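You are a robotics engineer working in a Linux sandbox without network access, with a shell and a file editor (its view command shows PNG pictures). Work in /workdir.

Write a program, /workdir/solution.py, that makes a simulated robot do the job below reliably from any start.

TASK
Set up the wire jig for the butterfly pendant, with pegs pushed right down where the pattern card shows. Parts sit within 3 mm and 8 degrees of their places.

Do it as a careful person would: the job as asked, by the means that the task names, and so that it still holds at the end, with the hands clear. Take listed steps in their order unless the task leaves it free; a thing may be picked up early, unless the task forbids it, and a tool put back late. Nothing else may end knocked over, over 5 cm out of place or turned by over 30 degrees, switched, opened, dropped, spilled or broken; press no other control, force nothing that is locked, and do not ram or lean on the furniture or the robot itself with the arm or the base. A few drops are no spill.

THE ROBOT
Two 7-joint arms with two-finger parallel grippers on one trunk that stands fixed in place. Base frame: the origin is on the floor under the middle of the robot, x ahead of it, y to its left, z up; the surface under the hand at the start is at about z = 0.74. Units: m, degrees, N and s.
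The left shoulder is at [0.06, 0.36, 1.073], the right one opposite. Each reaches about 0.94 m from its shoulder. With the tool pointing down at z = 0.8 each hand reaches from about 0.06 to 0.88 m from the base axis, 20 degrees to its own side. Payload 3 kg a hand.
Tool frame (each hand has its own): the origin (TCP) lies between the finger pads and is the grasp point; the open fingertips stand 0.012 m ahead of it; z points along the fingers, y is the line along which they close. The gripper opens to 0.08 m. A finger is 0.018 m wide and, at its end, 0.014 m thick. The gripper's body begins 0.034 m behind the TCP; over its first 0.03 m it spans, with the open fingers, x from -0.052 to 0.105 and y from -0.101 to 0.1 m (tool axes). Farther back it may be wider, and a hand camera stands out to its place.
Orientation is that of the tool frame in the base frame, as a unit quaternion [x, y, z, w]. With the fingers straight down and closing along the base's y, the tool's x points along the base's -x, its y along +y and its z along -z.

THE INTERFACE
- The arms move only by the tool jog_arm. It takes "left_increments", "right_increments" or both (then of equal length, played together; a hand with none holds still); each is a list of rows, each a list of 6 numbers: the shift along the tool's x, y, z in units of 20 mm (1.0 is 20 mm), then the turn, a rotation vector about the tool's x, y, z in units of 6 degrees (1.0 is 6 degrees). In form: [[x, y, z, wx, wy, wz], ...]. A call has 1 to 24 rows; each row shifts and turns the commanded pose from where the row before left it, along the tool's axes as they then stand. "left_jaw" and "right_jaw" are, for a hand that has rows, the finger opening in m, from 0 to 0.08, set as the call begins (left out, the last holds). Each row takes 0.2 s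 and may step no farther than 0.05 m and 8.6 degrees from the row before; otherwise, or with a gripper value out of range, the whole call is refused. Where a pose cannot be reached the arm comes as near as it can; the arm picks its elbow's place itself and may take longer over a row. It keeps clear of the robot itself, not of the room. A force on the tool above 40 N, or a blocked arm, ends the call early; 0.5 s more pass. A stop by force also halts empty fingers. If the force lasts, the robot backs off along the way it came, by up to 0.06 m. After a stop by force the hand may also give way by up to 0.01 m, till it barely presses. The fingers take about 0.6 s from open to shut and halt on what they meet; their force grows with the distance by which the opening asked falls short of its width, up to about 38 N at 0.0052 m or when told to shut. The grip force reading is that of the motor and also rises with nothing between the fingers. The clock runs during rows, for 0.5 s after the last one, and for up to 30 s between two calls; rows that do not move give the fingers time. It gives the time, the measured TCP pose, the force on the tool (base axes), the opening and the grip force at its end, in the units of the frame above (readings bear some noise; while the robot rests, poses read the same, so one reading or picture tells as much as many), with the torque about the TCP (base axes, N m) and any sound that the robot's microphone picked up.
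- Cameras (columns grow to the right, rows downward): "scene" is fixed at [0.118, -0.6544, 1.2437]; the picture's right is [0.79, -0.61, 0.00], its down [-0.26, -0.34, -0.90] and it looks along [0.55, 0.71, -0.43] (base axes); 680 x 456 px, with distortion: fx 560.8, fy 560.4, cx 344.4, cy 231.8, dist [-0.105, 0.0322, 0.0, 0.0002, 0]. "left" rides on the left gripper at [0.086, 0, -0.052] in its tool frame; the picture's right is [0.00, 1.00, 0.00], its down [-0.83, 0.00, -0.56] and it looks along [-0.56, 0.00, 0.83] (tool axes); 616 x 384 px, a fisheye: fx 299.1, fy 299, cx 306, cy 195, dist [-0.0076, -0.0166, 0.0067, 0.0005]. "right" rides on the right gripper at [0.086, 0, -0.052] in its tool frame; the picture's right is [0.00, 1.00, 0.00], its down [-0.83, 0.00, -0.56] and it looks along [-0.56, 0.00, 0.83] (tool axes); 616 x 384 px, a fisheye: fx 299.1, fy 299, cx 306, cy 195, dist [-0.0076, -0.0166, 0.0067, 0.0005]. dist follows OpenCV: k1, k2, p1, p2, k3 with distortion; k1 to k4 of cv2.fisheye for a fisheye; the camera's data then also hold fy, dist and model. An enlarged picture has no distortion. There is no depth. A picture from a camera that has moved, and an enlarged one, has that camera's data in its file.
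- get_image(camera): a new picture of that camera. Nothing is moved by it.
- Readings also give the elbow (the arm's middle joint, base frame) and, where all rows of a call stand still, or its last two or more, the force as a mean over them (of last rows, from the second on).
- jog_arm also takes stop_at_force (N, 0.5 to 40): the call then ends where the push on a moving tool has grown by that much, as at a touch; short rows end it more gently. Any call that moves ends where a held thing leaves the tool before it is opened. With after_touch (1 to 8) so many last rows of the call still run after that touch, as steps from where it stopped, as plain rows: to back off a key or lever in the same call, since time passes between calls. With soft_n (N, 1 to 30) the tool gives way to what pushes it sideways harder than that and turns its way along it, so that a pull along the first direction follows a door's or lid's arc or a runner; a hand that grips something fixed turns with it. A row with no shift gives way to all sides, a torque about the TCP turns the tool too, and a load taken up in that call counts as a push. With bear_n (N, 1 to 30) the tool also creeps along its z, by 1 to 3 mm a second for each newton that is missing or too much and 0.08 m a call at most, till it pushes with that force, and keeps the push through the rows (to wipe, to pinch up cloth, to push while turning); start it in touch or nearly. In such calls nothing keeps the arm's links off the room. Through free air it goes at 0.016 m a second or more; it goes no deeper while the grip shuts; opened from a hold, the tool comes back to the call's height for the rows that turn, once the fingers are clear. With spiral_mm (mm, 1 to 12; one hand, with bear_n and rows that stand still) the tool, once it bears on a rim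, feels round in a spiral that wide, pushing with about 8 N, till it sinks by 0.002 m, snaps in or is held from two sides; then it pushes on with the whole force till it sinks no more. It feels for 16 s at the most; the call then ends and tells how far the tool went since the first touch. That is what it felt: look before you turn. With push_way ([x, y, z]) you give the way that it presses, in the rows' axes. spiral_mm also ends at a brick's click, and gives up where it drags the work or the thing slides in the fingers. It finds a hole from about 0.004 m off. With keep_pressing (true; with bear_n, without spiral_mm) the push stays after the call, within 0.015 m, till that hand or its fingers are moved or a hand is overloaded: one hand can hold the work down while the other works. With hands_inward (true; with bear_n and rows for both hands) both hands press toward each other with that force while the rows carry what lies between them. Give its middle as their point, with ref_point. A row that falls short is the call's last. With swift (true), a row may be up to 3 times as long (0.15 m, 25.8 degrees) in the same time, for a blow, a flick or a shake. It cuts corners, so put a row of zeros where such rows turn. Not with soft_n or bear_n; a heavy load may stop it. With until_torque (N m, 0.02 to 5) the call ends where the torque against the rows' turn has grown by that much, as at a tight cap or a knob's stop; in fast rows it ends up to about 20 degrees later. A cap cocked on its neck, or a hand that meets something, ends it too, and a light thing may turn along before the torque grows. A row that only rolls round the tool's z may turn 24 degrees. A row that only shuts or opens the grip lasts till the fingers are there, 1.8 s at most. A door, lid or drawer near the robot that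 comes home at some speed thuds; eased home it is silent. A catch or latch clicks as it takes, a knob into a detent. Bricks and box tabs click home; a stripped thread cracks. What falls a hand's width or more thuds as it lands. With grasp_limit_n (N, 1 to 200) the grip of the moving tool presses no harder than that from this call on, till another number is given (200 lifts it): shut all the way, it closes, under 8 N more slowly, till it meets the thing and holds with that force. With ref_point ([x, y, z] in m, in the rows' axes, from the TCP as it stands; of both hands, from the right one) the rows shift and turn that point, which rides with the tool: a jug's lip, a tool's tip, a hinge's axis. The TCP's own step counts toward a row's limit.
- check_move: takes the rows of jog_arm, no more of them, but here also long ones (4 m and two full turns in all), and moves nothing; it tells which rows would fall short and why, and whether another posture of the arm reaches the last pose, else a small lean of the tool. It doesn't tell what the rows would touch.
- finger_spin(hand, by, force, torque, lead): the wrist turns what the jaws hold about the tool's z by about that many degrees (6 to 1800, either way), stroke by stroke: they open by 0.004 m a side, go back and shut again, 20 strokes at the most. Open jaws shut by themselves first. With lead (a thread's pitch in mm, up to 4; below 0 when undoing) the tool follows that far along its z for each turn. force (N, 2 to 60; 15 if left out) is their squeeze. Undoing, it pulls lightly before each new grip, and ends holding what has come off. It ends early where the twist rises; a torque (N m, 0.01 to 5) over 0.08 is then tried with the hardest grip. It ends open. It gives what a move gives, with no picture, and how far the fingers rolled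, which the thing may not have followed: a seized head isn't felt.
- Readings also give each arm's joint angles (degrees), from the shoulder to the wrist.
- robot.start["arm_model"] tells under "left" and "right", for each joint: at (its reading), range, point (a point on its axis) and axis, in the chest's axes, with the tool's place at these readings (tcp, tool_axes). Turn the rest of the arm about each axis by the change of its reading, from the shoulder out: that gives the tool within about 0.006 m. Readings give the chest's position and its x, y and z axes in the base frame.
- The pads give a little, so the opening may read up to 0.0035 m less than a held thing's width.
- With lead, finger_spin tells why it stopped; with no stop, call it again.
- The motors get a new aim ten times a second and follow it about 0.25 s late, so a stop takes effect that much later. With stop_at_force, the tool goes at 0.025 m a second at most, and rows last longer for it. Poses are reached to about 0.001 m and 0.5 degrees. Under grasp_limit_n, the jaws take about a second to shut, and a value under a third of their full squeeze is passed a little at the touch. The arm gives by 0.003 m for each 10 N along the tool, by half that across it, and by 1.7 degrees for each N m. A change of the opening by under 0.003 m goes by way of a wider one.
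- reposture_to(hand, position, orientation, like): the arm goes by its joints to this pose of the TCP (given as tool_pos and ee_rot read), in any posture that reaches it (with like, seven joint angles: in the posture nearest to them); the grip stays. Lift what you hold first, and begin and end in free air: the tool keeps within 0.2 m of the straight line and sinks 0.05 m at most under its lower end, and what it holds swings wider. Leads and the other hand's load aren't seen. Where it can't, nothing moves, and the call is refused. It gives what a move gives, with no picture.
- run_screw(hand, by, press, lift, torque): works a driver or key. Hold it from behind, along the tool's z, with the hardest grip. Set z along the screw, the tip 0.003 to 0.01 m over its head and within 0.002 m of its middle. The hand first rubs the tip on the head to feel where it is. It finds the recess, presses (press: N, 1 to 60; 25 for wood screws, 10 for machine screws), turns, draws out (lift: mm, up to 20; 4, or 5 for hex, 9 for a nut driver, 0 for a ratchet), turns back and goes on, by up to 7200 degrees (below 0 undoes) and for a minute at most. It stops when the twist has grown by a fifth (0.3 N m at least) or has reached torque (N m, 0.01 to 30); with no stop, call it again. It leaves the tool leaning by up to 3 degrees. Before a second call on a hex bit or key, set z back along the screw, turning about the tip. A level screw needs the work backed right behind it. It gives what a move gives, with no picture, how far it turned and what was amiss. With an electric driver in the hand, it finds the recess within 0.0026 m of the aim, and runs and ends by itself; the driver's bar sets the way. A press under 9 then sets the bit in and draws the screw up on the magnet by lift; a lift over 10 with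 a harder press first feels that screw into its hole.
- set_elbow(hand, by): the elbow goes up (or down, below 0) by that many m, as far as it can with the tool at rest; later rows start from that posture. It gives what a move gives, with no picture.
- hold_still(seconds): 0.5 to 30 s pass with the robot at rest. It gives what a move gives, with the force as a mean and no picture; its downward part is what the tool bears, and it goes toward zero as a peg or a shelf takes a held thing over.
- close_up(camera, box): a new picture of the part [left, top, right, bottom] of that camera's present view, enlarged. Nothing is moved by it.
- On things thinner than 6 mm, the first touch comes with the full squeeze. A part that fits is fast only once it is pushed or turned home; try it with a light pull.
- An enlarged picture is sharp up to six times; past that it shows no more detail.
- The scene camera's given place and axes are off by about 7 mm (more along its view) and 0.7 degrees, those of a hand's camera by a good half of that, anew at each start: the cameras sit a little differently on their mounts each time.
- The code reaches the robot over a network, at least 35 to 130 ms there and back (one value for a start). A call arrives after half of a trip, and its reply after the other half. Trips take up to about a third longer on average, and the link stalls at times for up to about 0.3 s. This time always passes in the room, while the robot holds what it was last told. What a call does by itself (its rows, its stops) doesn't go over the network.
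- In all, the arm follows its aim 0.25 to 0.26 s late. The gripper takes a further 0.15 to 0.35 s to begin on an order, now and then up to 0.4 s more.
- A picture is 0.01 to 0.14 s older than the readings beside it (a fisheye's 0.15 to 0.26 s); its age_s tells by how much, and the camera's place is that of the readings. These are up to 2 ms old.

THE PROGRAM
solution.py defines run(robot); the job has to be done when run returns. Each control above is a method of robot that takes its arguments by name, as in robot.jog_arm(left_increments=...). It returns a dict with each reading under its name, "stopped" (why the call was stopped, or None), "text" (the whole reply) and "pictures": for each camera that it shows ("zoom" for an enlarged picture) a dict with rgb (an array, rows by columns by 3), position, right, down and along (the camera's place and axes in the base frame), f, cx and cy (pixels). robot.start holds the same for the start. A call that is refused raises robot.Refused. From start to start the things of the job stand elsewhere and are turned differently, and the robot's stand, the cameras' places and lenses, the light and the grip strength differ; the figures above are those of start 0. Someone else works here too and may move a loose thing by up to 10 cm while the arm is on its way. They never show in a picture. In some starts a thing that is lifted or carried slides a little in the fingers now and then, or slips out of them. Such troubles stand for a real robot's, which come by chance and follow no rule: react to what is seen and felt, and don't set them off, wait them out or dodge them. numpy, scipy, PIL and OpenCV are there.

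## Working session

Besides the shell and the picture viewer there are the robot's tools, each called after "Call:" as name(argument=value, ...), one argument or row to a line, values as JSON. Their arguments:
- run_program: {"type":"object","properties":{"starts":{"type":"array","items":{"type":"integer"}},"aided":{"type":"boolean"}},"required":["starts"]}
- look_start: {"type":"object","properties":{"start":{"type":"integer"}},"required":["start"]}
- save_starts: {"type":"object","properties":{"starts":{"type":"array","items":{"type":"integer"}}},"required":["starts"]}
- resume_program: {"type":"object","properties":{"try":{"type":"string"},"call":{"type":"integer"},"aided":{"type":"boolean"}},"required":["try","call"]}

Start 0 reads:
time: 0.0
left_tool_pos: [0.5543, 0.2391, 1.0669]
left_ee_rot: [0.0, 1.0, 0.0, 0.0]
left_ft_force: [0.5, -0.4, 0.0]
left_torque: [-0.02, -0.01, 0.02]
left_grip_width: 0.08
left_grasp_force: 0.0
left_joint angles: [7.4, -6.3, 6.2, 126.5, 0.8, 59.8, 13.2]
left_elbow: [0.1047, 0.3449, 1.3953]
right_tool_pos: [0.6137, -0.2667, 1.0315]
right_ee_rot: [0.0, 1.0, 0.0, 0.0]
right_ft_force: [0.6, 0.3, -0.7]
right_torque: [0.01, 0.02, 0.0]
right_grip_width: 0.0799
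right_grasp_force: 0.2
right_joint angles: [5.9, 4.6, 3.7, 118.8, -0.4, 56.6, 9.8]
right_elbow: [0.1661, -0.3452, 1.3816]
chest position: [-0.0001, 0.0001, 1.0729]
chest axes: [[1.0, 0.0, 0.0], [0.0, 1.0, 0.0], [0.0, 0.0, 1.0]]
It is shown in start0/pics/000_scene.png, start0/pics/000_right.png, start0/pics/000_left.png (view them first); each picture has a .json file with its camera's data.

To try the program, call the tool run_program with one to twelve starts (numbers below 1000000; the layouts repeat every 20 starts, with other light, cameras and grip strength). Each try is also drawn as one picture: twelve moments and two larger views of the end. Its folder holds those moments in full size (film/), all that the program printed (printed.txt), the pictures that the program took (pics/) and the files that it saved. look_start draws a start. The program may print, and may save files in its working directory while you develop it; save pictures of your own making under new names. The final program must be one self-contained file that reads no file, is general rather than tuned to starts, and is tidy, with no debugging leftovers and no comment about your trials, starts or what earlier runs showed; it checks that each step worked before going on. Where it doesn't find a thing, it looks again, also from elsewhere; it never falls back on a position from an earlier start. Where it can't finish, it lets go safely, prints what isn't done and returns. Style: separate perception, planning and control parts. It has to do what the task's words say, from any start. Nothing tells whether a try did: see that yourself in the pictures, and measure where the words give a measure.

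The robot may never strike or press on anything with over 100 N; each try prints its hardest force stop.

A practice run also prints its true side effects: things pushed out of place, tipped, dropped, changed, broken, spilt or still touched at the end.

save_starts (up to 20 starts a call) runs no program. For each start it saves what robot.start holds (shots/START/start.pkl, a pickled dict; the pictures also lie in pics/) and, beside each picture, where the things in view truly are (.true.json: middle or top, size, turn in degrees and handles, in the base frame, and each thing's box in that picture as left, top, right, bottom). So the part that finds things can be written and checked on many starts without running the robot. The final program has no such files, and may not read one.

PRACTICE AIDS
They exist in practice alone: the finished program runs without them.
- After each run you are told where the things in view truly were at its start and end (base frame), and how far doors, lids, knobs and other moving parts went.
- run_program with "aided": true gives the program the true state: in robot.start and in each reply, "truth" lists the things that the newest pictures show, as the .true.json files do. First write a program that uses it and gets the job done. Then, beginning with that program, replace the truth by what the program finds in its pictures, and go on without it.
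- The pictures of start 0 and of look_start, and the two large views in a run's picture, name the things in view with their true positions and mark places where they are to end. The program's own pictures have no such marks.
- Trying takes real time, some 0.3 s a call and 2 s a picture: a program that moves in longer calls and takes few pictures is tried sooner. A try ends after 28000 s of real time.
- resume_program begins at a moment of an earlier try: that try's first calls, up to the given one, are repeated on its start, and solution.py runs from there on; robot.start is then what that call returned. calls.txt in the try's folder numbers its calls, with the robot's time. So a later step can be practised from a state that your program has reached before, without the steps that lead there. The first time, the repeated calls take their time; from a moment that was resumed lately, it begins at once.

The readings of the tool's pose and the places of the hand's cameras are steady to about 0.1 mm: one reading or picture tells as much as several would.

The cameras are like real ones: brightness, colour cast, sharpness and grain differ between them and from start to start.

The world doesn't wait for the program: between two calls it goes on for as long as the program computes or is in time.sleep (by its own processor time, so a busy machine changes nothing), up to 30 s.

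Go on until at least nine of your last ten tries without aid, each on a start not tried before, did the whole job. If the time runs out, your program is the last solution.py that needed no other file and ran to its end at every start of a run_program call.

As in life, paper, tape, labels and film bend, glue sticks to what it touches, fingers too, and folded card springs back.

```bash
cd /workdir; ls -laR . | head -50; cat start0/pics/*.json
```

```text
.:
total 16
drwxr-xr-x  4 agent agent 4096 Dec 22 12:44 .
drwxr-xr-x 22 root  root  4096 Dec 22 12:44 ..
drwxr-xr-x  2 agent agent 4096 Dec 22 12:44 pics
drwxr-xr-x  3 agent agent 4096 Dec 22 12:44 start0

./pics:
total 8
drwxr-xr-x 2 agent agent 4096 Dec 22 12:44 .
drwxr-xr-x 4 agent agent 4096 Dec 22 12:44 ..

./start0:
total 12
drwxr-xr-x 3 agent agent 4096 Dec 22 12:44 .
drwxr-xr-x 4 agent agent 4096 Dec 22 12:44 ..
drwxr-xr-x 2 agent agent 4096 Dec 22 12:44 pics

./start0/pics:
total 1088
drwxr-xr-x 2 agent agent   4096 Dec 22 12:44 .
drwxr-xr-x 3 agent agent   4096 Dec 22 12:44 ..
-rw-r--r-- 1 agent agent    271 Jan  1  1970 000_left.json
-rw-r--r-- 1 agent agent 314316 Jan  1  1970 000_left.png
-rw-r--r-- 1 agent agent    268 Jan  1  1970 000_right.json
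-rw-r--r-- 1 agent agent 336583 Jan  1  1970 000_right.png
-rw-r--r-- 1 agent agent    272 Jan  1  1970 000_scene.json
-rw-r--r-- 1 agent agent 434216 Jan  1  1970 000_scene.png
{"position": [0.4677, 0.2388, 1.1191], "right": [0.001, 1.0, 0.0003], "down": [0.8261, -0.0011, 0.5635], "along": [0.5635, -0.0003, -0.8261], "f": 299.1, "cx": 306.0, "cy": 195.0, "fy": 299.0, "dist": [-0.0076, -0.0166, 0.0067, 0.0005], "model": "fisheye", "age_s": 0.19}{"position": [0.5269, -0.2672, 1.0834], "right": [0.0008, 1.0, 0.0006], "down": [0.826, -0.0011, 0.5637], "along": [0.5637, 0.0, -0.826], "f": 299.1, "cx": 306.0, "cy": 195.0, "fy": 299.0, "dist": [-0.0076, -0.0166, 0.0067, 0.0005], "model": "fisheye", "age_s": 0.193}{"position": [0.118, -0.6544, 1.2437], "right": [0.7923, -0.6102, 0.0], "down": [-0.2641, -0.3428, -0.9015], "along": [0.5501, 0.7142, -0.4327], "f": 560.8, "cx": 344.4, "cy": 231.8, "fy": 560.4, "dist": [-0.105, 0.0322, 0.0, 0.0002, 0], "model": "radial", "age_s": 0.121}
```

View /workdir/start0/pics/000_scene.png

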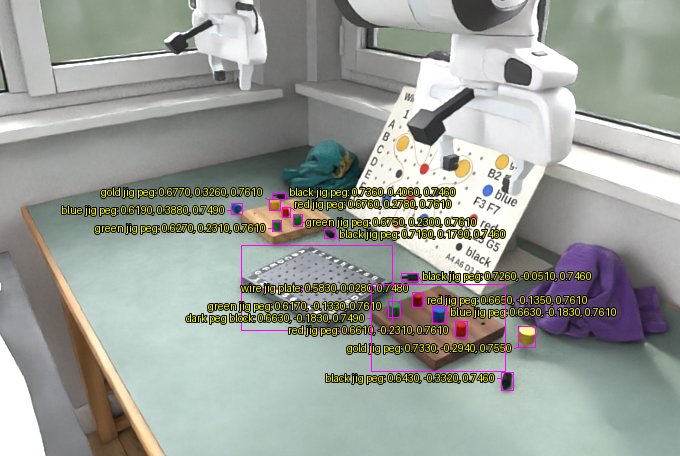

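View /workdir/start0/pics/000_right.png

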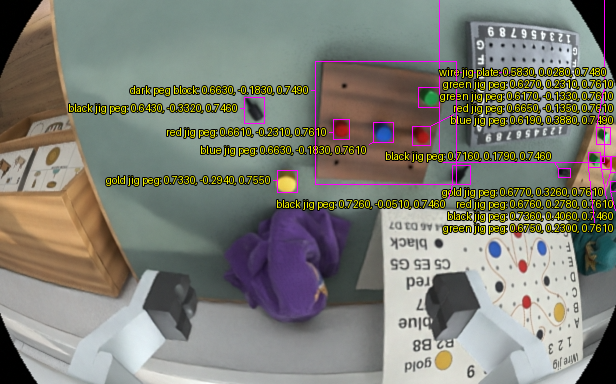

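View /workdir/start0/pics/000_left.png

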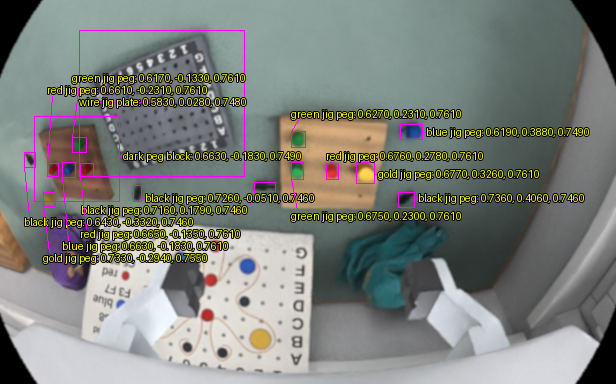

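Call:
save_starts(
  starts=[0,1,2,3,4,5,6,7,8,9,10,11,12,13,14,15,16,17,18,19],
)

```text
shots/0: start.pkl, pics/000_scene.true.json, pics/000_right.true.json, pics/000_left.true.json
shots/1: start.pkl, pics/000_scene.true.json, pics/000_right.true.json, pics/000_left.true.json
shots/2: start.pkl, pics/000_scene.true.json, pics/000_right.true.json, pics/000_left.true.json
shots/3: start.pkl, pics/000_scene.true.json, pics/000_right.true.json, pics/000_left.true.json
shots/4: start.pkl, pics/000_scene.true.json, pics/000_right.true.json, pics/000_left.true.json
shots/5: start.pkl, pics/000_scene.true.json, pics/000_right.true.json, pics/000_left.true.json
shots/6: start.pkl, pics/000_scene.true.json, pics/000_right.true.json, pics/000_left.true.json
shots/7: start.pkl, pics/000_scene.true.json, pics/000_right.true.json, pics/000_left.true.json
shots/8: start.pkl, pics/000_scene.true.json, pics/000_right.true.json, pics/000_left.true.json
shots/9: start.pkl, pics/000_scene.true.json, pics/000_right.true.json, pics/000_left.true.json
shots/10: start.pkl, pics/000_scene.true.json, pics/000_right.true.json, pics/000_left.true.json
shots/11: start.pkl, pics/000_scene.true.json, pics/000_right.true.json, pics/000_left.true.json
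shots/12: start.pkl, pics/000_scene.true.json, pics/000_right.true.json, pics/000_left.true.json
shots/13: start.pkl, pics/000_scene.true.json, pics/000_right.true.json, pics/000_left.true.json
shots/14: start.pkl, pics/000_scene.true.json, pics/000_right.true.json, pics/000_left.true.json
shots/15: start.pkl, pics/000_scene.true.json, pics/000_right.true.json, pics/000_left.true.json
shots/16: start.pkl, pics/000_scene.true.json, pics/000_right.true.json, pics/000_left.true.json
shots/17: start.pkl, pics/000_scene.true.json, pics/000_right.true.json, pics/000_left.true.json
shots/18: start.pkl, pics/000_scene.true.json, pics/000_right.true.json, pics/000_left.true.json
shots/19: start.pkl, pics/000_scene.true.json, pics/000_right.true.json, pics/000_left.true.json
```

Call:
look_start(
  start=1,
)

```text
time: 0.0
left_tool_pos: [0.4805, 0.0677, 1.0071]
left_ee_rot: [-0.001, 1.0, 0.0, 0.0]
left_ft_force: [0.8, -0.1, -0.2]
left_torque: [0.01, -0.03, 0.01]
left_grip_width: 0.0798
left_grasp_force: 0.1
left_joint angles: [30.7, -1.6, 4.1, 130.5, 0.2, 51.1, 34.7]
left_elbow: [0.1183, 0.3163, 1.3899]
right_tool_pos: [0.5228, -0.4148, 1.01]
right_ee_rot: [0.0, 1.0, 0.0, 0.0]
right_ft_force: [-0.2, 0.2, -0.2]
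right_torque: [0.0, 0.02, 0.02]
right_grip_width: 0.08
right_grasp_force: 0.2
right_joint angles: [-7.0, -9.5, 0.3, 139.1, 0.0, 50.4, -6.8]
right_elbow: [0.0909, -0.3592, 1.3974]
chest position: [0.0001, 0.0, 1.073]
chest axes: [[1.0, 0.0004, 0.0], [-0.0004, 1.0, 0.0], [0.0, 0.0, 1.0]]
pictures: runs/002_start1/pics/000_scene.png, runs/002_start1/pics/000_right.png, runs/002_start1/pics/000_left.png
```

```bash
cd /workdir; ls shots/0 shots/0/pics; cat shots/0/pics/000_scene.true.json; echo; python3 -c "
import pickle
d=pickle.load(open('shots/0/start.pkl','rb'))
for k,v in d.items():
    if k!='pictures': print(k,':',v)
print({k:{a:(b.shape if hasattr(b,'shape') else b) for a,b in v.items()} for k,v in d['pictures'].items()})
"; nproc; free -g; python3 -c "import cv2,scipy,numpy,sys;print(cv2.__version__,scipy.__version__,numpy.__version__,sys.version)"; pip list 2>/dev/null
```

```text
shots/0:
pics
start.pkl

shots/0/pics:
000_left.json
000_left.png
000_left.true.json
000_right.json
000_right.png
000_right.true.json
000_scene.json
000_scene.png
000_scene.true.json
{"time_s": 0.0, "things": [{"name": "wire jig plate", "centre": [0.583, 0.028, 0.748], "size": [0.2, 0.164, 0.016], "yaw": -79.0, "tilt": 0, "foot_top_z": [0.74, 0.756], "box": [241, 245, 392, 330]}, {"name": "blue jig peg", "centre": [0.619, 0.388, 0.749], "size": [0.019, 0.019, 0.03], "yaw": 179.0, "tilt": 90, "foot_top_z": [0.738, 0.76], "box": [231, 203, 242, 214]}, {"name": "gold jig peg", "centre": [0.677, 0.326, 0.761], "size": [0.024, 0.024, 0.03], "yaw": 89.0, "tilt": 0, "foot_top_z": [0.746, 0.776], "box": [269, 199, 280, 210]}, {"name": "red jig peg", "centre": [0.676, 0.278, 0.761], "size": [0.016, 0.016, 0.03], "yaw": 89.0, "tilt": 0, "foot_top_z": [0.746, 0.776], "box": [282, 207, 290, 217]},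 {"name": "black jig peg", "centre": [0.736, 0.406, 0.746], "size": [0.013, 0.013, 0.03], "yaw": 43.0, "tilt": 90, "foot_top_z": [0.74, 0.753], "box": [272, 193, 285, 199]}, {"name": "black jig peg", "centre": [0.716, 0.179, 0.746], "size": [0.013, 0.013, 0.03], "yaw": 176.0, "tilt": 90, "foot_top_z": [0.739, 0.754], "box": [324, 229, 335, 238]}, {"name": "black jig peg", "centre": [0.643, -0.332, 0.746], "size": [0.013, 0.013, 0.03], "yaw": 120.0, "tilt": 90, "foot_top_z": [0.74, 0.753], "box": [501, 372, 513, 390]}, {"name": "red jig peg", "centre": [0.665, -0.135, 0.761], "size": [0.016, 0.016, 0.03], "yaw": 87.0, "tilt": 0, "foot_top_z": [0.746, 0.776], "box": [412, 292, 423, 307]}, {"name": "blue jig peg", "centre": [0.663, -0.183, 0.761], "size": [0.019, 0.019, 0.03], "yaw": 87.0, "tilt": 0, "foot_top_z": [0.746, 0.776], "box": [432, 306, 446, 323]}, {"name": "red jig peg", "centre": [0.661, -0.231, 0.761], "size": [0.016, 0.016, 0.03], "yaw": 87.0, "tilt": 0, "foot_top_z": [0.746, 0.776], "box": [455, 321, 467, 337]}, {"name": "black jig peg", "centre": [0.726, -0.051, 0.746], "size": [0.013, 0.013, 0.03], "yaw": 60.0, "tilt": 90, "foot_top_z": [0.74, 0.753], "box": [401, 273, 418, 281]}, {"name": "gold jig peg", "centre": [0.733, -0.294, 0.755], "size": [0.024, 0.024, 0.03], "yaw": 151.0, "tilt": 0, "foot_top_z": [0.74, 0.77], "box": [518, 326, 535, 347]}, {"name": "green jig peg", "centre": [0.617, -0.133, 0.761], "size": [0.017, 0.017, 0.03], "yaw": 87.0, "tilt": 0, "foot_top_z": [0.746, 0.776], "box": [388, 301, 400, 317]}, {"name": "dark peg block", "centre": [0.663, -0.183, 0.749], "size": [0.144, 0.144, 0.018], "yaw": -93.0, "tilt": 0, "foot_top_z": [0.74, 0.758], "box": [371, 284, 505, 371]}, {"name": "green jig peg", "centre": [0.627, 0.231, 0.761], "size":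 [0.017, 0.017, 0.03], "yaw": 89.0, "tilt": 0, "foot_top_z": [0.746, 0.776], "box": [272, 220, 281, 231]}, {"name": "green jig peg", "centre": [0.675, 0.23, 0.761], "size": [0.017, 0.017, 0.03], "yaw": 89.0, "tilt": 0, "foot_top_z": [0.746, 0.776], "box": [293, 214, 302, 226]}]}
stopped : None
text : time: 0.0
left_tool_pos: [0.5543, 0.2391, 1.0669]
left_ee_rot: [0.0, 1.0, 0.0, 0.0]
left_ft_force: [0.5, -0.4, 0.0]
left_torque: [-0.02, -0.01, 0.02]
left_grip_width: 0.08
left_grasp_force: 0.0
left_joint angles: [7.4, -6.3, 6.2, 126.5, 0.8, 59.8, 13.2]
left_elbow: [0.1047, 0.3449, 1.3953]
right_tool_pos: [0.6137, -0.2667, 1.0315]
right_ee_rot: [0.0, 1.0, 0.0, 0.0]
right_ft_force: [0.6, 0.3, -0.7]
right_torque: [0.01, 0.02, 0.0]
right_grip_width: 0.0799
right_grasp_force: 0.2
right_joint angles: [5.9, 4.6, 3.7, 118.8, -0.4, 56.6, 9.8]
right_elbow: [0.1661, -0.3452, 1.3816]
chest position: [-0.0001, 0.0001, 1.0729]
chest axes: [[1.0, 0.0, 0.0], [0.0, 1.0, 0.0], [0.0, 0.0, 1.0]]
time : 0.0
left_tool_pos : [0.5543, 0.2391, 1.0669]
left_ee_rot : [0.0, 1.0, 0.0, 0.0]
left_ft_force : [0.5, -0.4, 0.0]
left_torque : [-0.02, -0.01, 0.02]
left_grip_width : 0.08
left_grasp_force : 0.0
left_joint angles : [7.4, -6.3, 6.2, 126.5, 0.8, 59.8, 13.2]
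left_elbow : [0.1047, 0.3449, 1.3953]
right_tool_pos : [0.6137, -0.2667, 1.0315]
right_ee_rot : [0.0, 1.0, 0.0, 0.0]
right_ft_force : [0.6, 0.3, -0.7]
right_torque : [0.01, 0.02, 0.0]
right_grip_width : 0.0799
right_grasp_force : 0.2
right_joint angles : [5.9, 4.6, 3.7, 118.8, -0.4, 56.6, 9.8]
right_elbow : [0.1661, -0.3452, 1.3816]
chest position : [-0.0001, 0.0001, 1.0729]
chest axes : [[1.0, 0.0, 0.0], [0.0, 1.0, 0.0], [0.0, 0.0, 1.0]]
arm_model : {'left': {'at': [7.38, -6.31, 6.2, 126.5, 0.79, 59.77, 13.16], 'range': [[-164.0, 164.0], [-99.0, 99.0], [-164.0, 164.0], [6.0, 174.0], [-164.0, 164.0], [-33.0, 179.0], [-209.0, 119.0]], 'point': [[0.06, 0.36, 0.0], [0.06, 0.36, 0.0], [0.0256, 0.3645, 0.3141], [0.1053, 0.3451, 0.3231], [0.4685, 0.2591, 0.2011], [0.4685, 0.2591, 0.2011], [0.5543, 0.2391, 0.0941]], 'axis': [[0.0, 0.0, -1.0], [0.1284, 0.9917, 0.0], [0.109, -0.0141, -0.9939], [0.2342, 0.9721, 0.0119], [-0.8414, 0.1966, 0.5034], [0.2275, 0.9738, -0.0001], [-0.0001, 0.0001, 1.0]], 'slides': [False, False, False, False, False, False, False], 'tcp': [0.5543, 0.2391, -0.0059], 'tool_axes': [[-1.0, -0.0001, -0.0001], [-0.0001, 1.0, -0.0001], [0.0001, -0.0001, -1.0]]}, 'right': {'at': [5.92, 4.61, 3.7, 118.85, -0.36, 56.55, 9.8], 'range': [[-164.0, 164.0], [-99.0, 99.0], [-164.0, 164.0], [6.0, 174.0], [-164.0, 164.0], [-33.0, 179.0], [-209.0, 119.0]], 'point': [[0.06, -0.36, 0.0], [0.06, -0.36, 0.0], [0.0852, -0.3574, 0.315], [0.1663, -0.3436, 0.3084], [0.5269, -0.2818, 0.1656], [0.5269, -0.2818, 0.1656], [0.6137, -0.2668, 0.0586]], 'axis': [[0.0, 0.0, 1.0], [-0.1032, 0.9947, 0.0], [0.0799, 0.0083, 0.9968], [-0.1669, 0.986, 0.0052], [0.8223, 0.1421, -0.5511], [-0.1703, 0.9854, 0.0], [0.0001, 0.0, -1.0]], 'slides': [False, False, False, False, False, False, False], 'tcp':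 [0.6137, -0.2668, -0.0414], 'tool_axes': [[-1.0, -0.0001, -0.0001], [-0.0001, 1.0, 0.0], [0.0001, 0.0, -1.0]]}}
{'scene': {'position': (3,), 'right': (3,), 'down': (3,), 'along': (3,), 'f': 560.8, 'cx': 344.4, 'cy': 231.8, 'fy': 560.4, 'dist': (5,), 'model': 'radial', 'age_s': 0.121, 'rgb': (456, 680, 3)}, 'right': {'position': (3,), 'right': (3,), 'down': (3,), 'along': (3,), 'f': 299.1, 'cx': 306.0, 'cy': 195.0, 'fy': 299.0, 'dist': (4,), 'model': 'fisheye', 'age_s': 0.193, 'rgb': (384, 616, 3)}, 'left': {'position': (3,), 'right': (3,), 'down': (3,), 'along': (3,), 'f': 299.1, 'cx': 306.0, 'cy': 195.0, 'fy': 299.0, 'dist': (4,), 'model': 'fisheye', 'age_s': 0.19, 'rgb': (384, 616, 3)}}
2
               total        used        free      shared  buff/cache   available
Mem:               3           0           3           0           0           3
Swap:              0           0           0
4.12.0 1.16.1 2.3.5 3.13.15 (main, Aug  5 2026, 12:25:43) [GCC 15.3.0]
```

View /workdir/runs/002_start1/pics/000_scene.png

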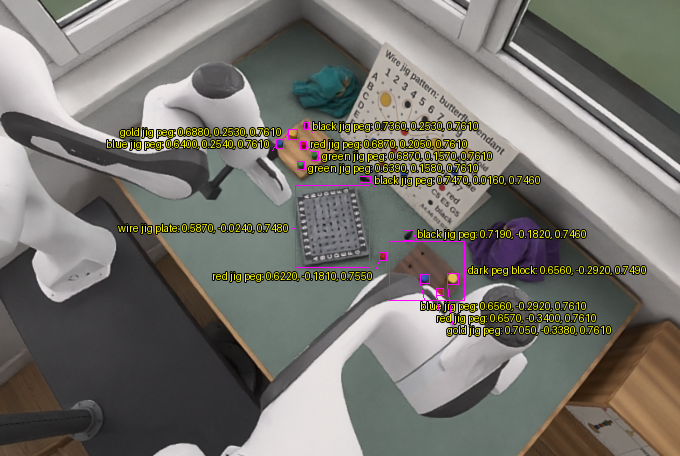

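View /workdir/runs/002_start1/pics/000_left.png

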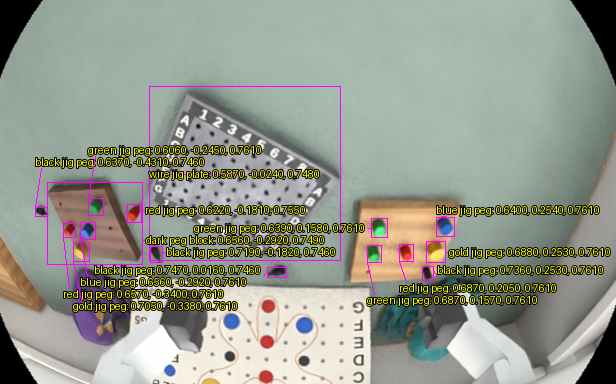

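```bash
cd /workdir; mkdir -p dev; cat > dev/survey.py <<'E'
import pickle,json,numpy as np,cv2
for s in range(20):
    d=pickle.load(open(f'shots/{s}/start.pkl','rb'))
    th={}
    for c in ['scene','left','right']:
        j=json.load(open(f'shots/{s}/pics/000_{c}.true.json'))
        for t in j['things']:
            th[(t['name'],tuple(t.get('centre',t.get('top',[]))))]=t
        if set(j)-{'time_s','things'}: print(j.keys())
    print('==',s,d['left_tool_pos'],d['right_tool_pos'],d['chest position'],d['pictures']['scene']['position'],[(p['rgb'].shape,p['f'],p.get('model')) for p in d['pictures'].values()])
    for k,t in sorted(th.items()):
        print('   ',t['name'],t.get('centre'),t['size'] if 'peg' not in t['name'] or 'block' in t['name'] else '',t['yaw'],t['tilt'],t['foot_top_z'],{a:b for a,b in t.items() if a not in('name','centre','size','yaw','tilt','foot_top_z','box')} or '')
E
python3 dev/survey.py > dev/survey.txt; grep == dev/survey.txt; grep plate dev/survey.txt; head -60 dev/survey.txt
```

```text
== 0 [0.5543, 0.2391, 1.0669] [0.6137, -0.2667, 1.0315] [-0.0001, 0.0001, 1.0729] [ 0.118  -0.6544  1.2437] [((456, 680, 3), 560.8, 'radial'), ((384, 616, 3), 299.1, 'fisheye'), ((384, 616, 3), 299.1, 'fisheye')]
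== 1 [0.4805, 0.0677, 1.0071] [0.5228, -0.4148, 1.01] [0.0001, 0.0, 1.073] [ 0.3422 -0.347   1.7114] [((456, 680, 3), 398.5, 'radial'), ((384, 616, 3), 299.1, 'fisheye'), ((384, 616, 3), 299.1, 'fisheye')]
== 2 [0.4899, 0.1786, 1.0563] [0.5325, -0.3021, 1.0569] [-0.0, 0.0002, 1.073] [0.0726 0.6038 1.4112] [((456, 680, 3), 560.8, 'radial'), ((384, 616, 3), 299.1, 'fisheye'), ((384, 616, 3), 299.1, 'fisheye')]
== 3 [0.5565, 0.1333, 0.9998] [0.5298, -0.2408, 1.0128] [0.0002, -0.0002, 1.0729] [ 0.2704 -0.7686  1.1508] [((456, 680, 3), 560.8, 'radial'), ((384, 616, 3), 299.1, 'fisheye'), ((384, 616, 3), 299.1, 'fisheye')]
== 4 [0.6452, 0.2242, 0.9938] [0.6311, -0.2902, 1.089] [0.0, -0.0001, 1.073] [ 0.2482 -0.6295  1.3625] [((456, 680, 3), 531.1, 'radial'), ((384, 616, 3), 299.1, 'fisheye'), ((384, 616, 3), 299.1, 'fisheye')]
== 5 [0.6025, 0.2977, 1.0358] [0.4975, -0.1956, 1.0629] [0.0001, -0.0, 1.0731] [ 0.3273 -0.765   1.1345] [((456, 680, 3), 560.8, 'radial'), ((384, 616, 3), 299.1, 'fisheye'), ((384, 616, 3), 299.1, 'fisheye')]
== 6 [0.5518, 0.2786, 0.9843] [0.5955, -0.3246, 0.9969] [-0.0, 0.0, 1.073] [ 0.3741 -0.1719  1.7623] [((456, 680, 3), 401.6, 'radial'), ((384, 616, 3), 299.1, 'fisheye'), ((384, 616, 3), 299.1, 'fisheye')]
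== 7 [0.5584, 0.3412, 0.9817] [0.6235, -0.1208, 1.0675] [0.0, 0.0001, 1.0728] [0.2786 0.2501 1.785 ] [((456, 680, 3), 560.8, 'radial'), ((384, 616, 3), 299.1, 'fisheye'), ((384, 616, 3), 299.1, 'fisheye')]
== 8 [0.5153, 0.2289, 1.0164] [0.5928, -0.2469, 1.0687] [-0.0001, 0.0002, 1.0729] [0.3657 0.2146 1.7809] [((456, 680, 3), 449.4, 'radial'), ((384, 616, 3), 299.1, 'fisheye'), ((384, 616, 3), 299.1, 'fisheye')]
== 9 [0.5239, 0.1673, 1.0452] [0.5216, -0.291, 1.0482] [0.0001, -0.0001, 1.0729] [0.1313 0.7265 1.3644] [((456, 680, 3), 546.3, 'radial'), ((384, 616, 3), 299.1, 'fisheye'), ((384, 616, 3), 299.1, 'fisheye')]
== 10 [0.5888, 0.1195, 1.0478] [0.5646, -0.3107, 0.9902] [0.0, 0.0002, 1.0727] [ 0.2725 -0.8684  1.1822] [((456, 680, 3), 560.8, 'radial'), ((384, 616, 3), 299.1, 'fisheye'), ((384, 616, 3), 299.1, 'fisheye')]
== 11 [0.4796, 0.2244, 1.0503] [0.6445, -0.2509, 1.0478] [0.0, -0.0002, 1.073] [0.327  0.3529 1.7894] [((456, 680, 3), 523.2, 'radial'), ((384, 616, 3), 299.1, 'fisheye'), ((384, 616, 3), 299.1, 'fisheye')]
== 12 [0.5274, 0.2422, 1.0455] [0.5031, -0.1993, 1.0621] [-0.0001, -0.0001, 1.073] [0.3924 0.2397 1.7652] [((456, 680, 3), 526.8, 'radial'), ((384, 616, 3), 299.1, 'fisheye'), ((384, 616, 3), 299.1, 'fisheye')]
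== 13 [0.5126, 0.3044, 1.0345] [0.6461, -0.2119, 0.9915] [0.0001, -0.0001, 1.0731] [ 0.2344 -0.7395  1.1043] [((456, 680, 3), 560.8, 'radial'), ((384, 616, 3), 299.1, 'fisheye'), ((384, 616, 3), 299.1, 'fisheye')]
== 14 [0.6248, 0.1378, 1.0279] [0.48, -0.2059, 1.0705] [0.0002, 0.0001, 1.0729] [ 0.3894 -0.6738  1.5014] [((456, 680, 3), 506.4, 'radial'), ((384, 616, 3), 299.1, 'fisheye'), ((384, 616, 3), 299.1, 'fisheye')]
== 15 [0.559, 0.2959, 1.0095] [0.5829, -0.2765, 1.0232] [-0.0001, -0.0001, 1.0729] [0.4    0.3107 1.7225] [((456, 680, 3), 472.9, 'radial'), ((384, 616, 3), 299.1, 'fisheye'), ((384, 616, 3), 299.1, 'fisheye')]
== 16 [0.5725, 0.2022, 1.0631] [0.5295, -0.2409, 1.0871] [-0.0001, -0.0001, 1.073] [0.141  0.6302 1.4869] [((456, 680, 3), 560.8, 'radial'), ((384, 616, 3), 299.1, 'fisheye'), ((384, 616, 3), 299.1, 'fisheye')]
== 17 [0.4986, 0.1226, 1.0499] [0.5, -0.3827, 1.0505] [-0.0001, -0.0001, 1.073] [ 0.4308 -0.0251  1.8085] [((456, 680, 3), 560.8, 'radial'), ((384, 616, 3), 299.1, 'fisheye'), ((384, 616, 3), 299.1, 'fisheye')]
== 18 [0.5823, 0.3499, 1.026] [0.595, -0.2699, 1.0065] [0.0, 0.0, 1.073] [0.4414 0.1181 1.805 ] [((456, 680, 3), 497.0, 'radial'), ((384, 616, 3), 299.1, 'fisheye'), ((384, 616, 3), 299.1, 'fisheye')]
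== 19 [0.4589, 0.2352, 1.0829] [0.5903, -0.2729, 1.0242] [-0.0002, -0.0001, 1.0731] [0.2194 0.7537 1.3875] [((456, 680, 3), 544.2, 'radial'), ((384, 616, 3), 299.1, 'fisheye'), ((384, 616, 3), 299.1, 'fisheye')]
    wire jig plate [0.583, 0.028, 0.748] [0.2, 0.164, 0.016] -79.0 0 [0.74, 0.756] 
    wire jig plate [0.587, -0.024, 0.748] [0.2, 0.164, 0.016] 57.0 0 [0.74, 0.756] 
    wire jig plate [0.641, 0.046, 0.748] [0.2, 0.164, 0.016] 57.0 0 [0.74, 0.756] 
    wire jig plate [0.526, -0.042, 0.748] [0.2, 0.164, 0.016] -5.0 0 [0.74, 0.756] 
    wire jig plate [0.77, 0.0, 0.748] [0.2, 0.164, 0.016] -90.0 0 [0.74, 0.756] 
    wire jig plate [0.583, 0.084, 0.748] [0.2, 0.164, 0.016] 123.0 0 [0.74, 0.756] 
    wire jig plate [0.635, 0.073, 0.748] [0.2, 0.164, 0.016] 35.0 0 [0.74, 0.756] 
    wire jig plate [0.574, 0.174, 0.748] [0.2, 0.164, 0.016] 12.0 0 [0.74, 0.756] 
    wire jig plate [0.6, 0.131, 0.748] [0.2, 0.164, 0.016] 87.0 0 [0.74, 0.756] 
    wire jig plate [0.527, 0.05, 0.748] [0.2, 0.164, 0.016] 167.0 0 [0.74, 0.756] 
    wire jig plate [0.567, -0.027, 0.748] [0.2, 0.164, 0.016] -24.0 0 [0.74, 0.756] 
    wire jig plate [0.555, 0.08, 0.748] [0.2, 0.164, 0.016] -172.0 0 [0.74, 0.756] 
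    wire jig plate [0.558, 0.056, 0.748] [0.2, 0.164, 0.016] -157.0 0 [0.74, 0.756] 
    wire jig plate [0.531, 0.149, 0.748] [0.2, 0.164, 0.016] 89.0 0 [0.74, 0.756] 
    wire jig plate [0.596, 0.007, 0.748] [0.2, 0.164, 0.016] -8.0 0 [0.74, 0.756] 
    wire jig plate [0.608, 0.106, 0.748] [0.2, 0.164, 0.016] 163.0 0 [0.74, 0.756] 
    wire jig plate [0.599, 0.095, 0.748] [0.2, 0.164, 0.016] 36.0 0 [0.74, 0.756] 
    wire jig plate [0.676, -0.035, 0.748] [0.2, 0.164, 0.016] 86.0 0 [0.74, 0.756] 
    wire jig plate [0.627, 0.123, 0.748] [0.2, 0.164, 0.016] -4.0 0 [0.74, 0.756] 
    wire jig plate [0.698, 0.095, 0.748] [0.2, 0.164, 0.016] 95.0 0 [0.74, 0.756] 
== 0 [0.5543, 0.2391, 1.0669] [0.6137, -0.2667, 1.0315] [-0.0001, 0.0001, 1.0729] [ 0.118  -0.6544  1.2437] [((456, 680, 3), 560.8, 'radial'), ((384, 616, 3), 299.1, 'fisheye'), ((384, 616, 3), 299.1, 'fisheye')]
    black jig peg [0.643, -0.332, 0.746]  120.0 90 [0.74, 0.753] 
    black jig peg [0.716, 0.179, 0.746]  176.0 90 [0.739, 0.754] 
    black jig peg [0.726, -0.051, 0.746]  60.0 90 [0.74, 0.753] 
    black jig peg [0.736, 0.406, 0.746]  43.0 90 [0.74, 0.753] 
    blue jig peg [0.619, 0.388, 0.749]  179.0 90 [0.738, 0.76] 
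    blue jig peg [0.663, -0.183, 0.761]  87.0 0 [0.746, 0.776] 
    dark peg block [0.663, -0.183, 0.749] [0.144, 0.144, 0.018] -93.0 0 [0.74, 0.758] 
    gold jig peg [0.677, 0.326, 0.761]  89.0 0 [0.746, 0.776] 
    gold jig peg [0.733, -0.294, 0.755]  151.0 0 [0.74, 0.77] 
    green jig peg [0.617, -0.133, 0.761]  87.0 0 [0.746, 0.776] 
    green jig peg [0.627, 0.231, 0.761]  89.0 0 [0.746, 0.776] 
    green jig peg [0.675, 0.23, 0.761]  89.0 0 [0.746, 0.776] 
    red jig peg [0.661, -0.231, 0.761]  87.0 0 [0.746, 0.776] 
    red jig peg [0.665, -0.135, 0.761]  87.0 0 [0.746, 0.776] 
    red jig peg [0.676, 0.278, 0.761]  89.0 0 [0.746, 0.776] 
    wire jig plate [0.583, 0.028, 0.748] [0.2, 0.164, 0.016] -79.0 0 [0.74, 0.756] 
== 1 [0.4805, 0.0677, 1.0071] [0.5228, -0.4148, 1.01] [0.0001, 0.0, 1.073] [ 0.3422 -0.347   1.7114] [((456, 680, 3), 398.5, 'radial'), ((384, 616, 3), 299.1, 'fisheye'), ((384, 616, 3), 299.1, 'fisheye')]
    black jig peg [0.637, -0.431, 0.746]  -17.0 90 [0.74, 0.753] 
    black jig peg [0.719, -0.182, 0.746]  94.0 90 [0.738, 0.755] 
    black jig peg [0.736, 0.253, 0.761]  89.0 0 [0.746, 0.776] 
    black jig peg [0.747, 0.016, 0.746]  -155.0 90 [0.74, 0.753] 
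    blue jig peg [0.64, 0.254, 0.761]  89.0 0 [0.746, 0.776] 
    blue jig peg [0.656, -0.292, 0.761]  92.0 0 [0.746, 0.776] 
    dark peg block [0.656, -0.292, 0.749] [0.144, 0.144, 0.018] -88.0 0 [0.74, 0.758] 
    gold jig peg [0.688, 0.253, 0.761]  89.0 0 [0.746, 0.776] 
    gold jig peg [0.705, -0.338, 0.761]  92.0 0 [0.746, 0.776] 
    green jig peg [0.606, -0.245, 0.761]  92.0 0 [0.746, 0.776] 
    green jig peg [0.639, 0.158, 0.761]  89.0 0 [0.746, 0.776] 
    green jig peg [0.687, 0.157, 0.761]  89.0 0 [0.746, 0.776] 
    red jig peg [0.622, -0.181, 0.755]  -176.0 0 [0.74, 0.77] 
    red jig peg [0.657, -0.34, 0.761]  92.0 0 [0.746, 0.776] 
    red jig peg [0.687, 0.205, 0.761]  89.0 0 [0.746, 0.776] 
    wire jig plate [0.587, -0.024, 0.748] [0.2, 0.164, 0.016] 57.0 0 [0.74, 0.756] 
== 2 [0.4899, 0.1786, 1.0563] [0.5325, -0.3021, 1.0569] [-0.0, 0.0002, 1.073] [0.0726 0.6038 1.4112] [((456, 680, 3), 560.8, 'radial'), ((384, 616, 3), 299.1, 'fisheye'), ((384, 616, 3), 299.1, 'fisheye')]
    black jig peg [0.688, -0.312, 0.746]  -121.0 90 [0.74, 0.753] 
    black jig peg [0.698, 0.22, 0.761]  82.0 0 [0.746, 0.776] 
    black jig peg [0.718, -0.142, 0.761]  90.0 0 [0.746, 0.776] 
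    black jig peg [0.72, 0.385, 0.746]  -121.0 90 [0.74, 0.753] 
    blue jig peg [0.67, -0.19, 0.761]  90.0 0 [0.746, 0.776] 
    blue jig peg [0.731, 0.454, 0.755]  -141.0 0 [0.74, 0.77] 
    dark peg block [0.67, -0.19, 0.749] [0.144, 0.144, 0.018] -90.0 0 [0.74, 0.758] 
    gold jig peg [0.663, 0.321, 0.761]  82.0 0 [0.746, 0.776] 
    gold jig peg [0.75, -0.299, 0.755]  56.0 0 [0.74, 0.77] 
    green jig peg [0.603, 0.233, 0.761]  82.0 0 [0.746, 0.776] 
    green jig peg [0.622, -0.142, 0.761]  90.0 0 [0.746, 0.776] 
    green jig peg [0.65, 0.226, 0.761]  82.0 0 [0.746, 0.776] 
    red jig peg [0.657, 0.274, 0.761]  82.0 0 [0.746, 0.776] 
    red jig peg [0.67, -0.238, 0.761]  90.0 0 [0.746, 0.776] 
    red jig peg [0.67, -0.142, 0.761]  90.0 0 [0.746, 0.776] 
    wire jig plate [0.641, 0.046, 0.748] [0.2, 0.164, 0.016] 57.0 0 [0.74, 0.756] 
== 3 [0.5565, 0.1333, 0.9998] [0.5298, -0.2408, 1.0128] [0.0002, -0.0002, 1.0729] [ 0.2704 -0.7686  1.1508] [((456, 680, 3), 560.8, 'radial'), ((384, 616, 3), 299.1, 'fisheye'), ((384, 616, 3), 299.1, 'fisheye')]
    black jig peg [0.516, -0.186, 0.746]  -91.0 90 [0.74, 0.753] 
    black jig peg [0.675, 0.149, 0.746]  160.0 90 [0.74, 0.753] 
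    black jig peg [0.691, -0.072, 0.746]  -84.0 90 [0.74, 0.753] 
    black jig peg [0.711, 0.381, 0.746]  178.0 90 [0.74, 0.753] 
    blue jig peg [0.523, 0.22, 0.755]  -83.0 0 [0.74, 0.77] 
    blue jig peg [0.67, -0.24, 0.761]  90.0 0 [0.746, 0.776] 
    gold jig peg [0.771, -0.282, 0.752]  -90.0 90 [0.736, 0.769] 
    gold jig peg [0.812, 0.251, 0.755]  45.0 0 [0.74, 0.77] 
```

```bash
cd /workdir; cat > dev/mont.py <<'E'
import pickle,numpy as np,cv2
for name,rng in (('a',range(0,6)),('b',range(6,12))):
  ims=[]
  for s in rng:
    d=pickle.load(open(f'shots/{s}/start.pkl','rb'))
    ims.append(cv2.resize(d['pictures']['scene']['rgb'][...,::-1],(680,456)))
  cv2.imwrite(f'dev/scenes_{name}.png',np.vstack([np.hstack(ims[i:i+2]) for i in range(0,6,2)]))
E
python3 dev/mont.py
```

```text
(no output)
```

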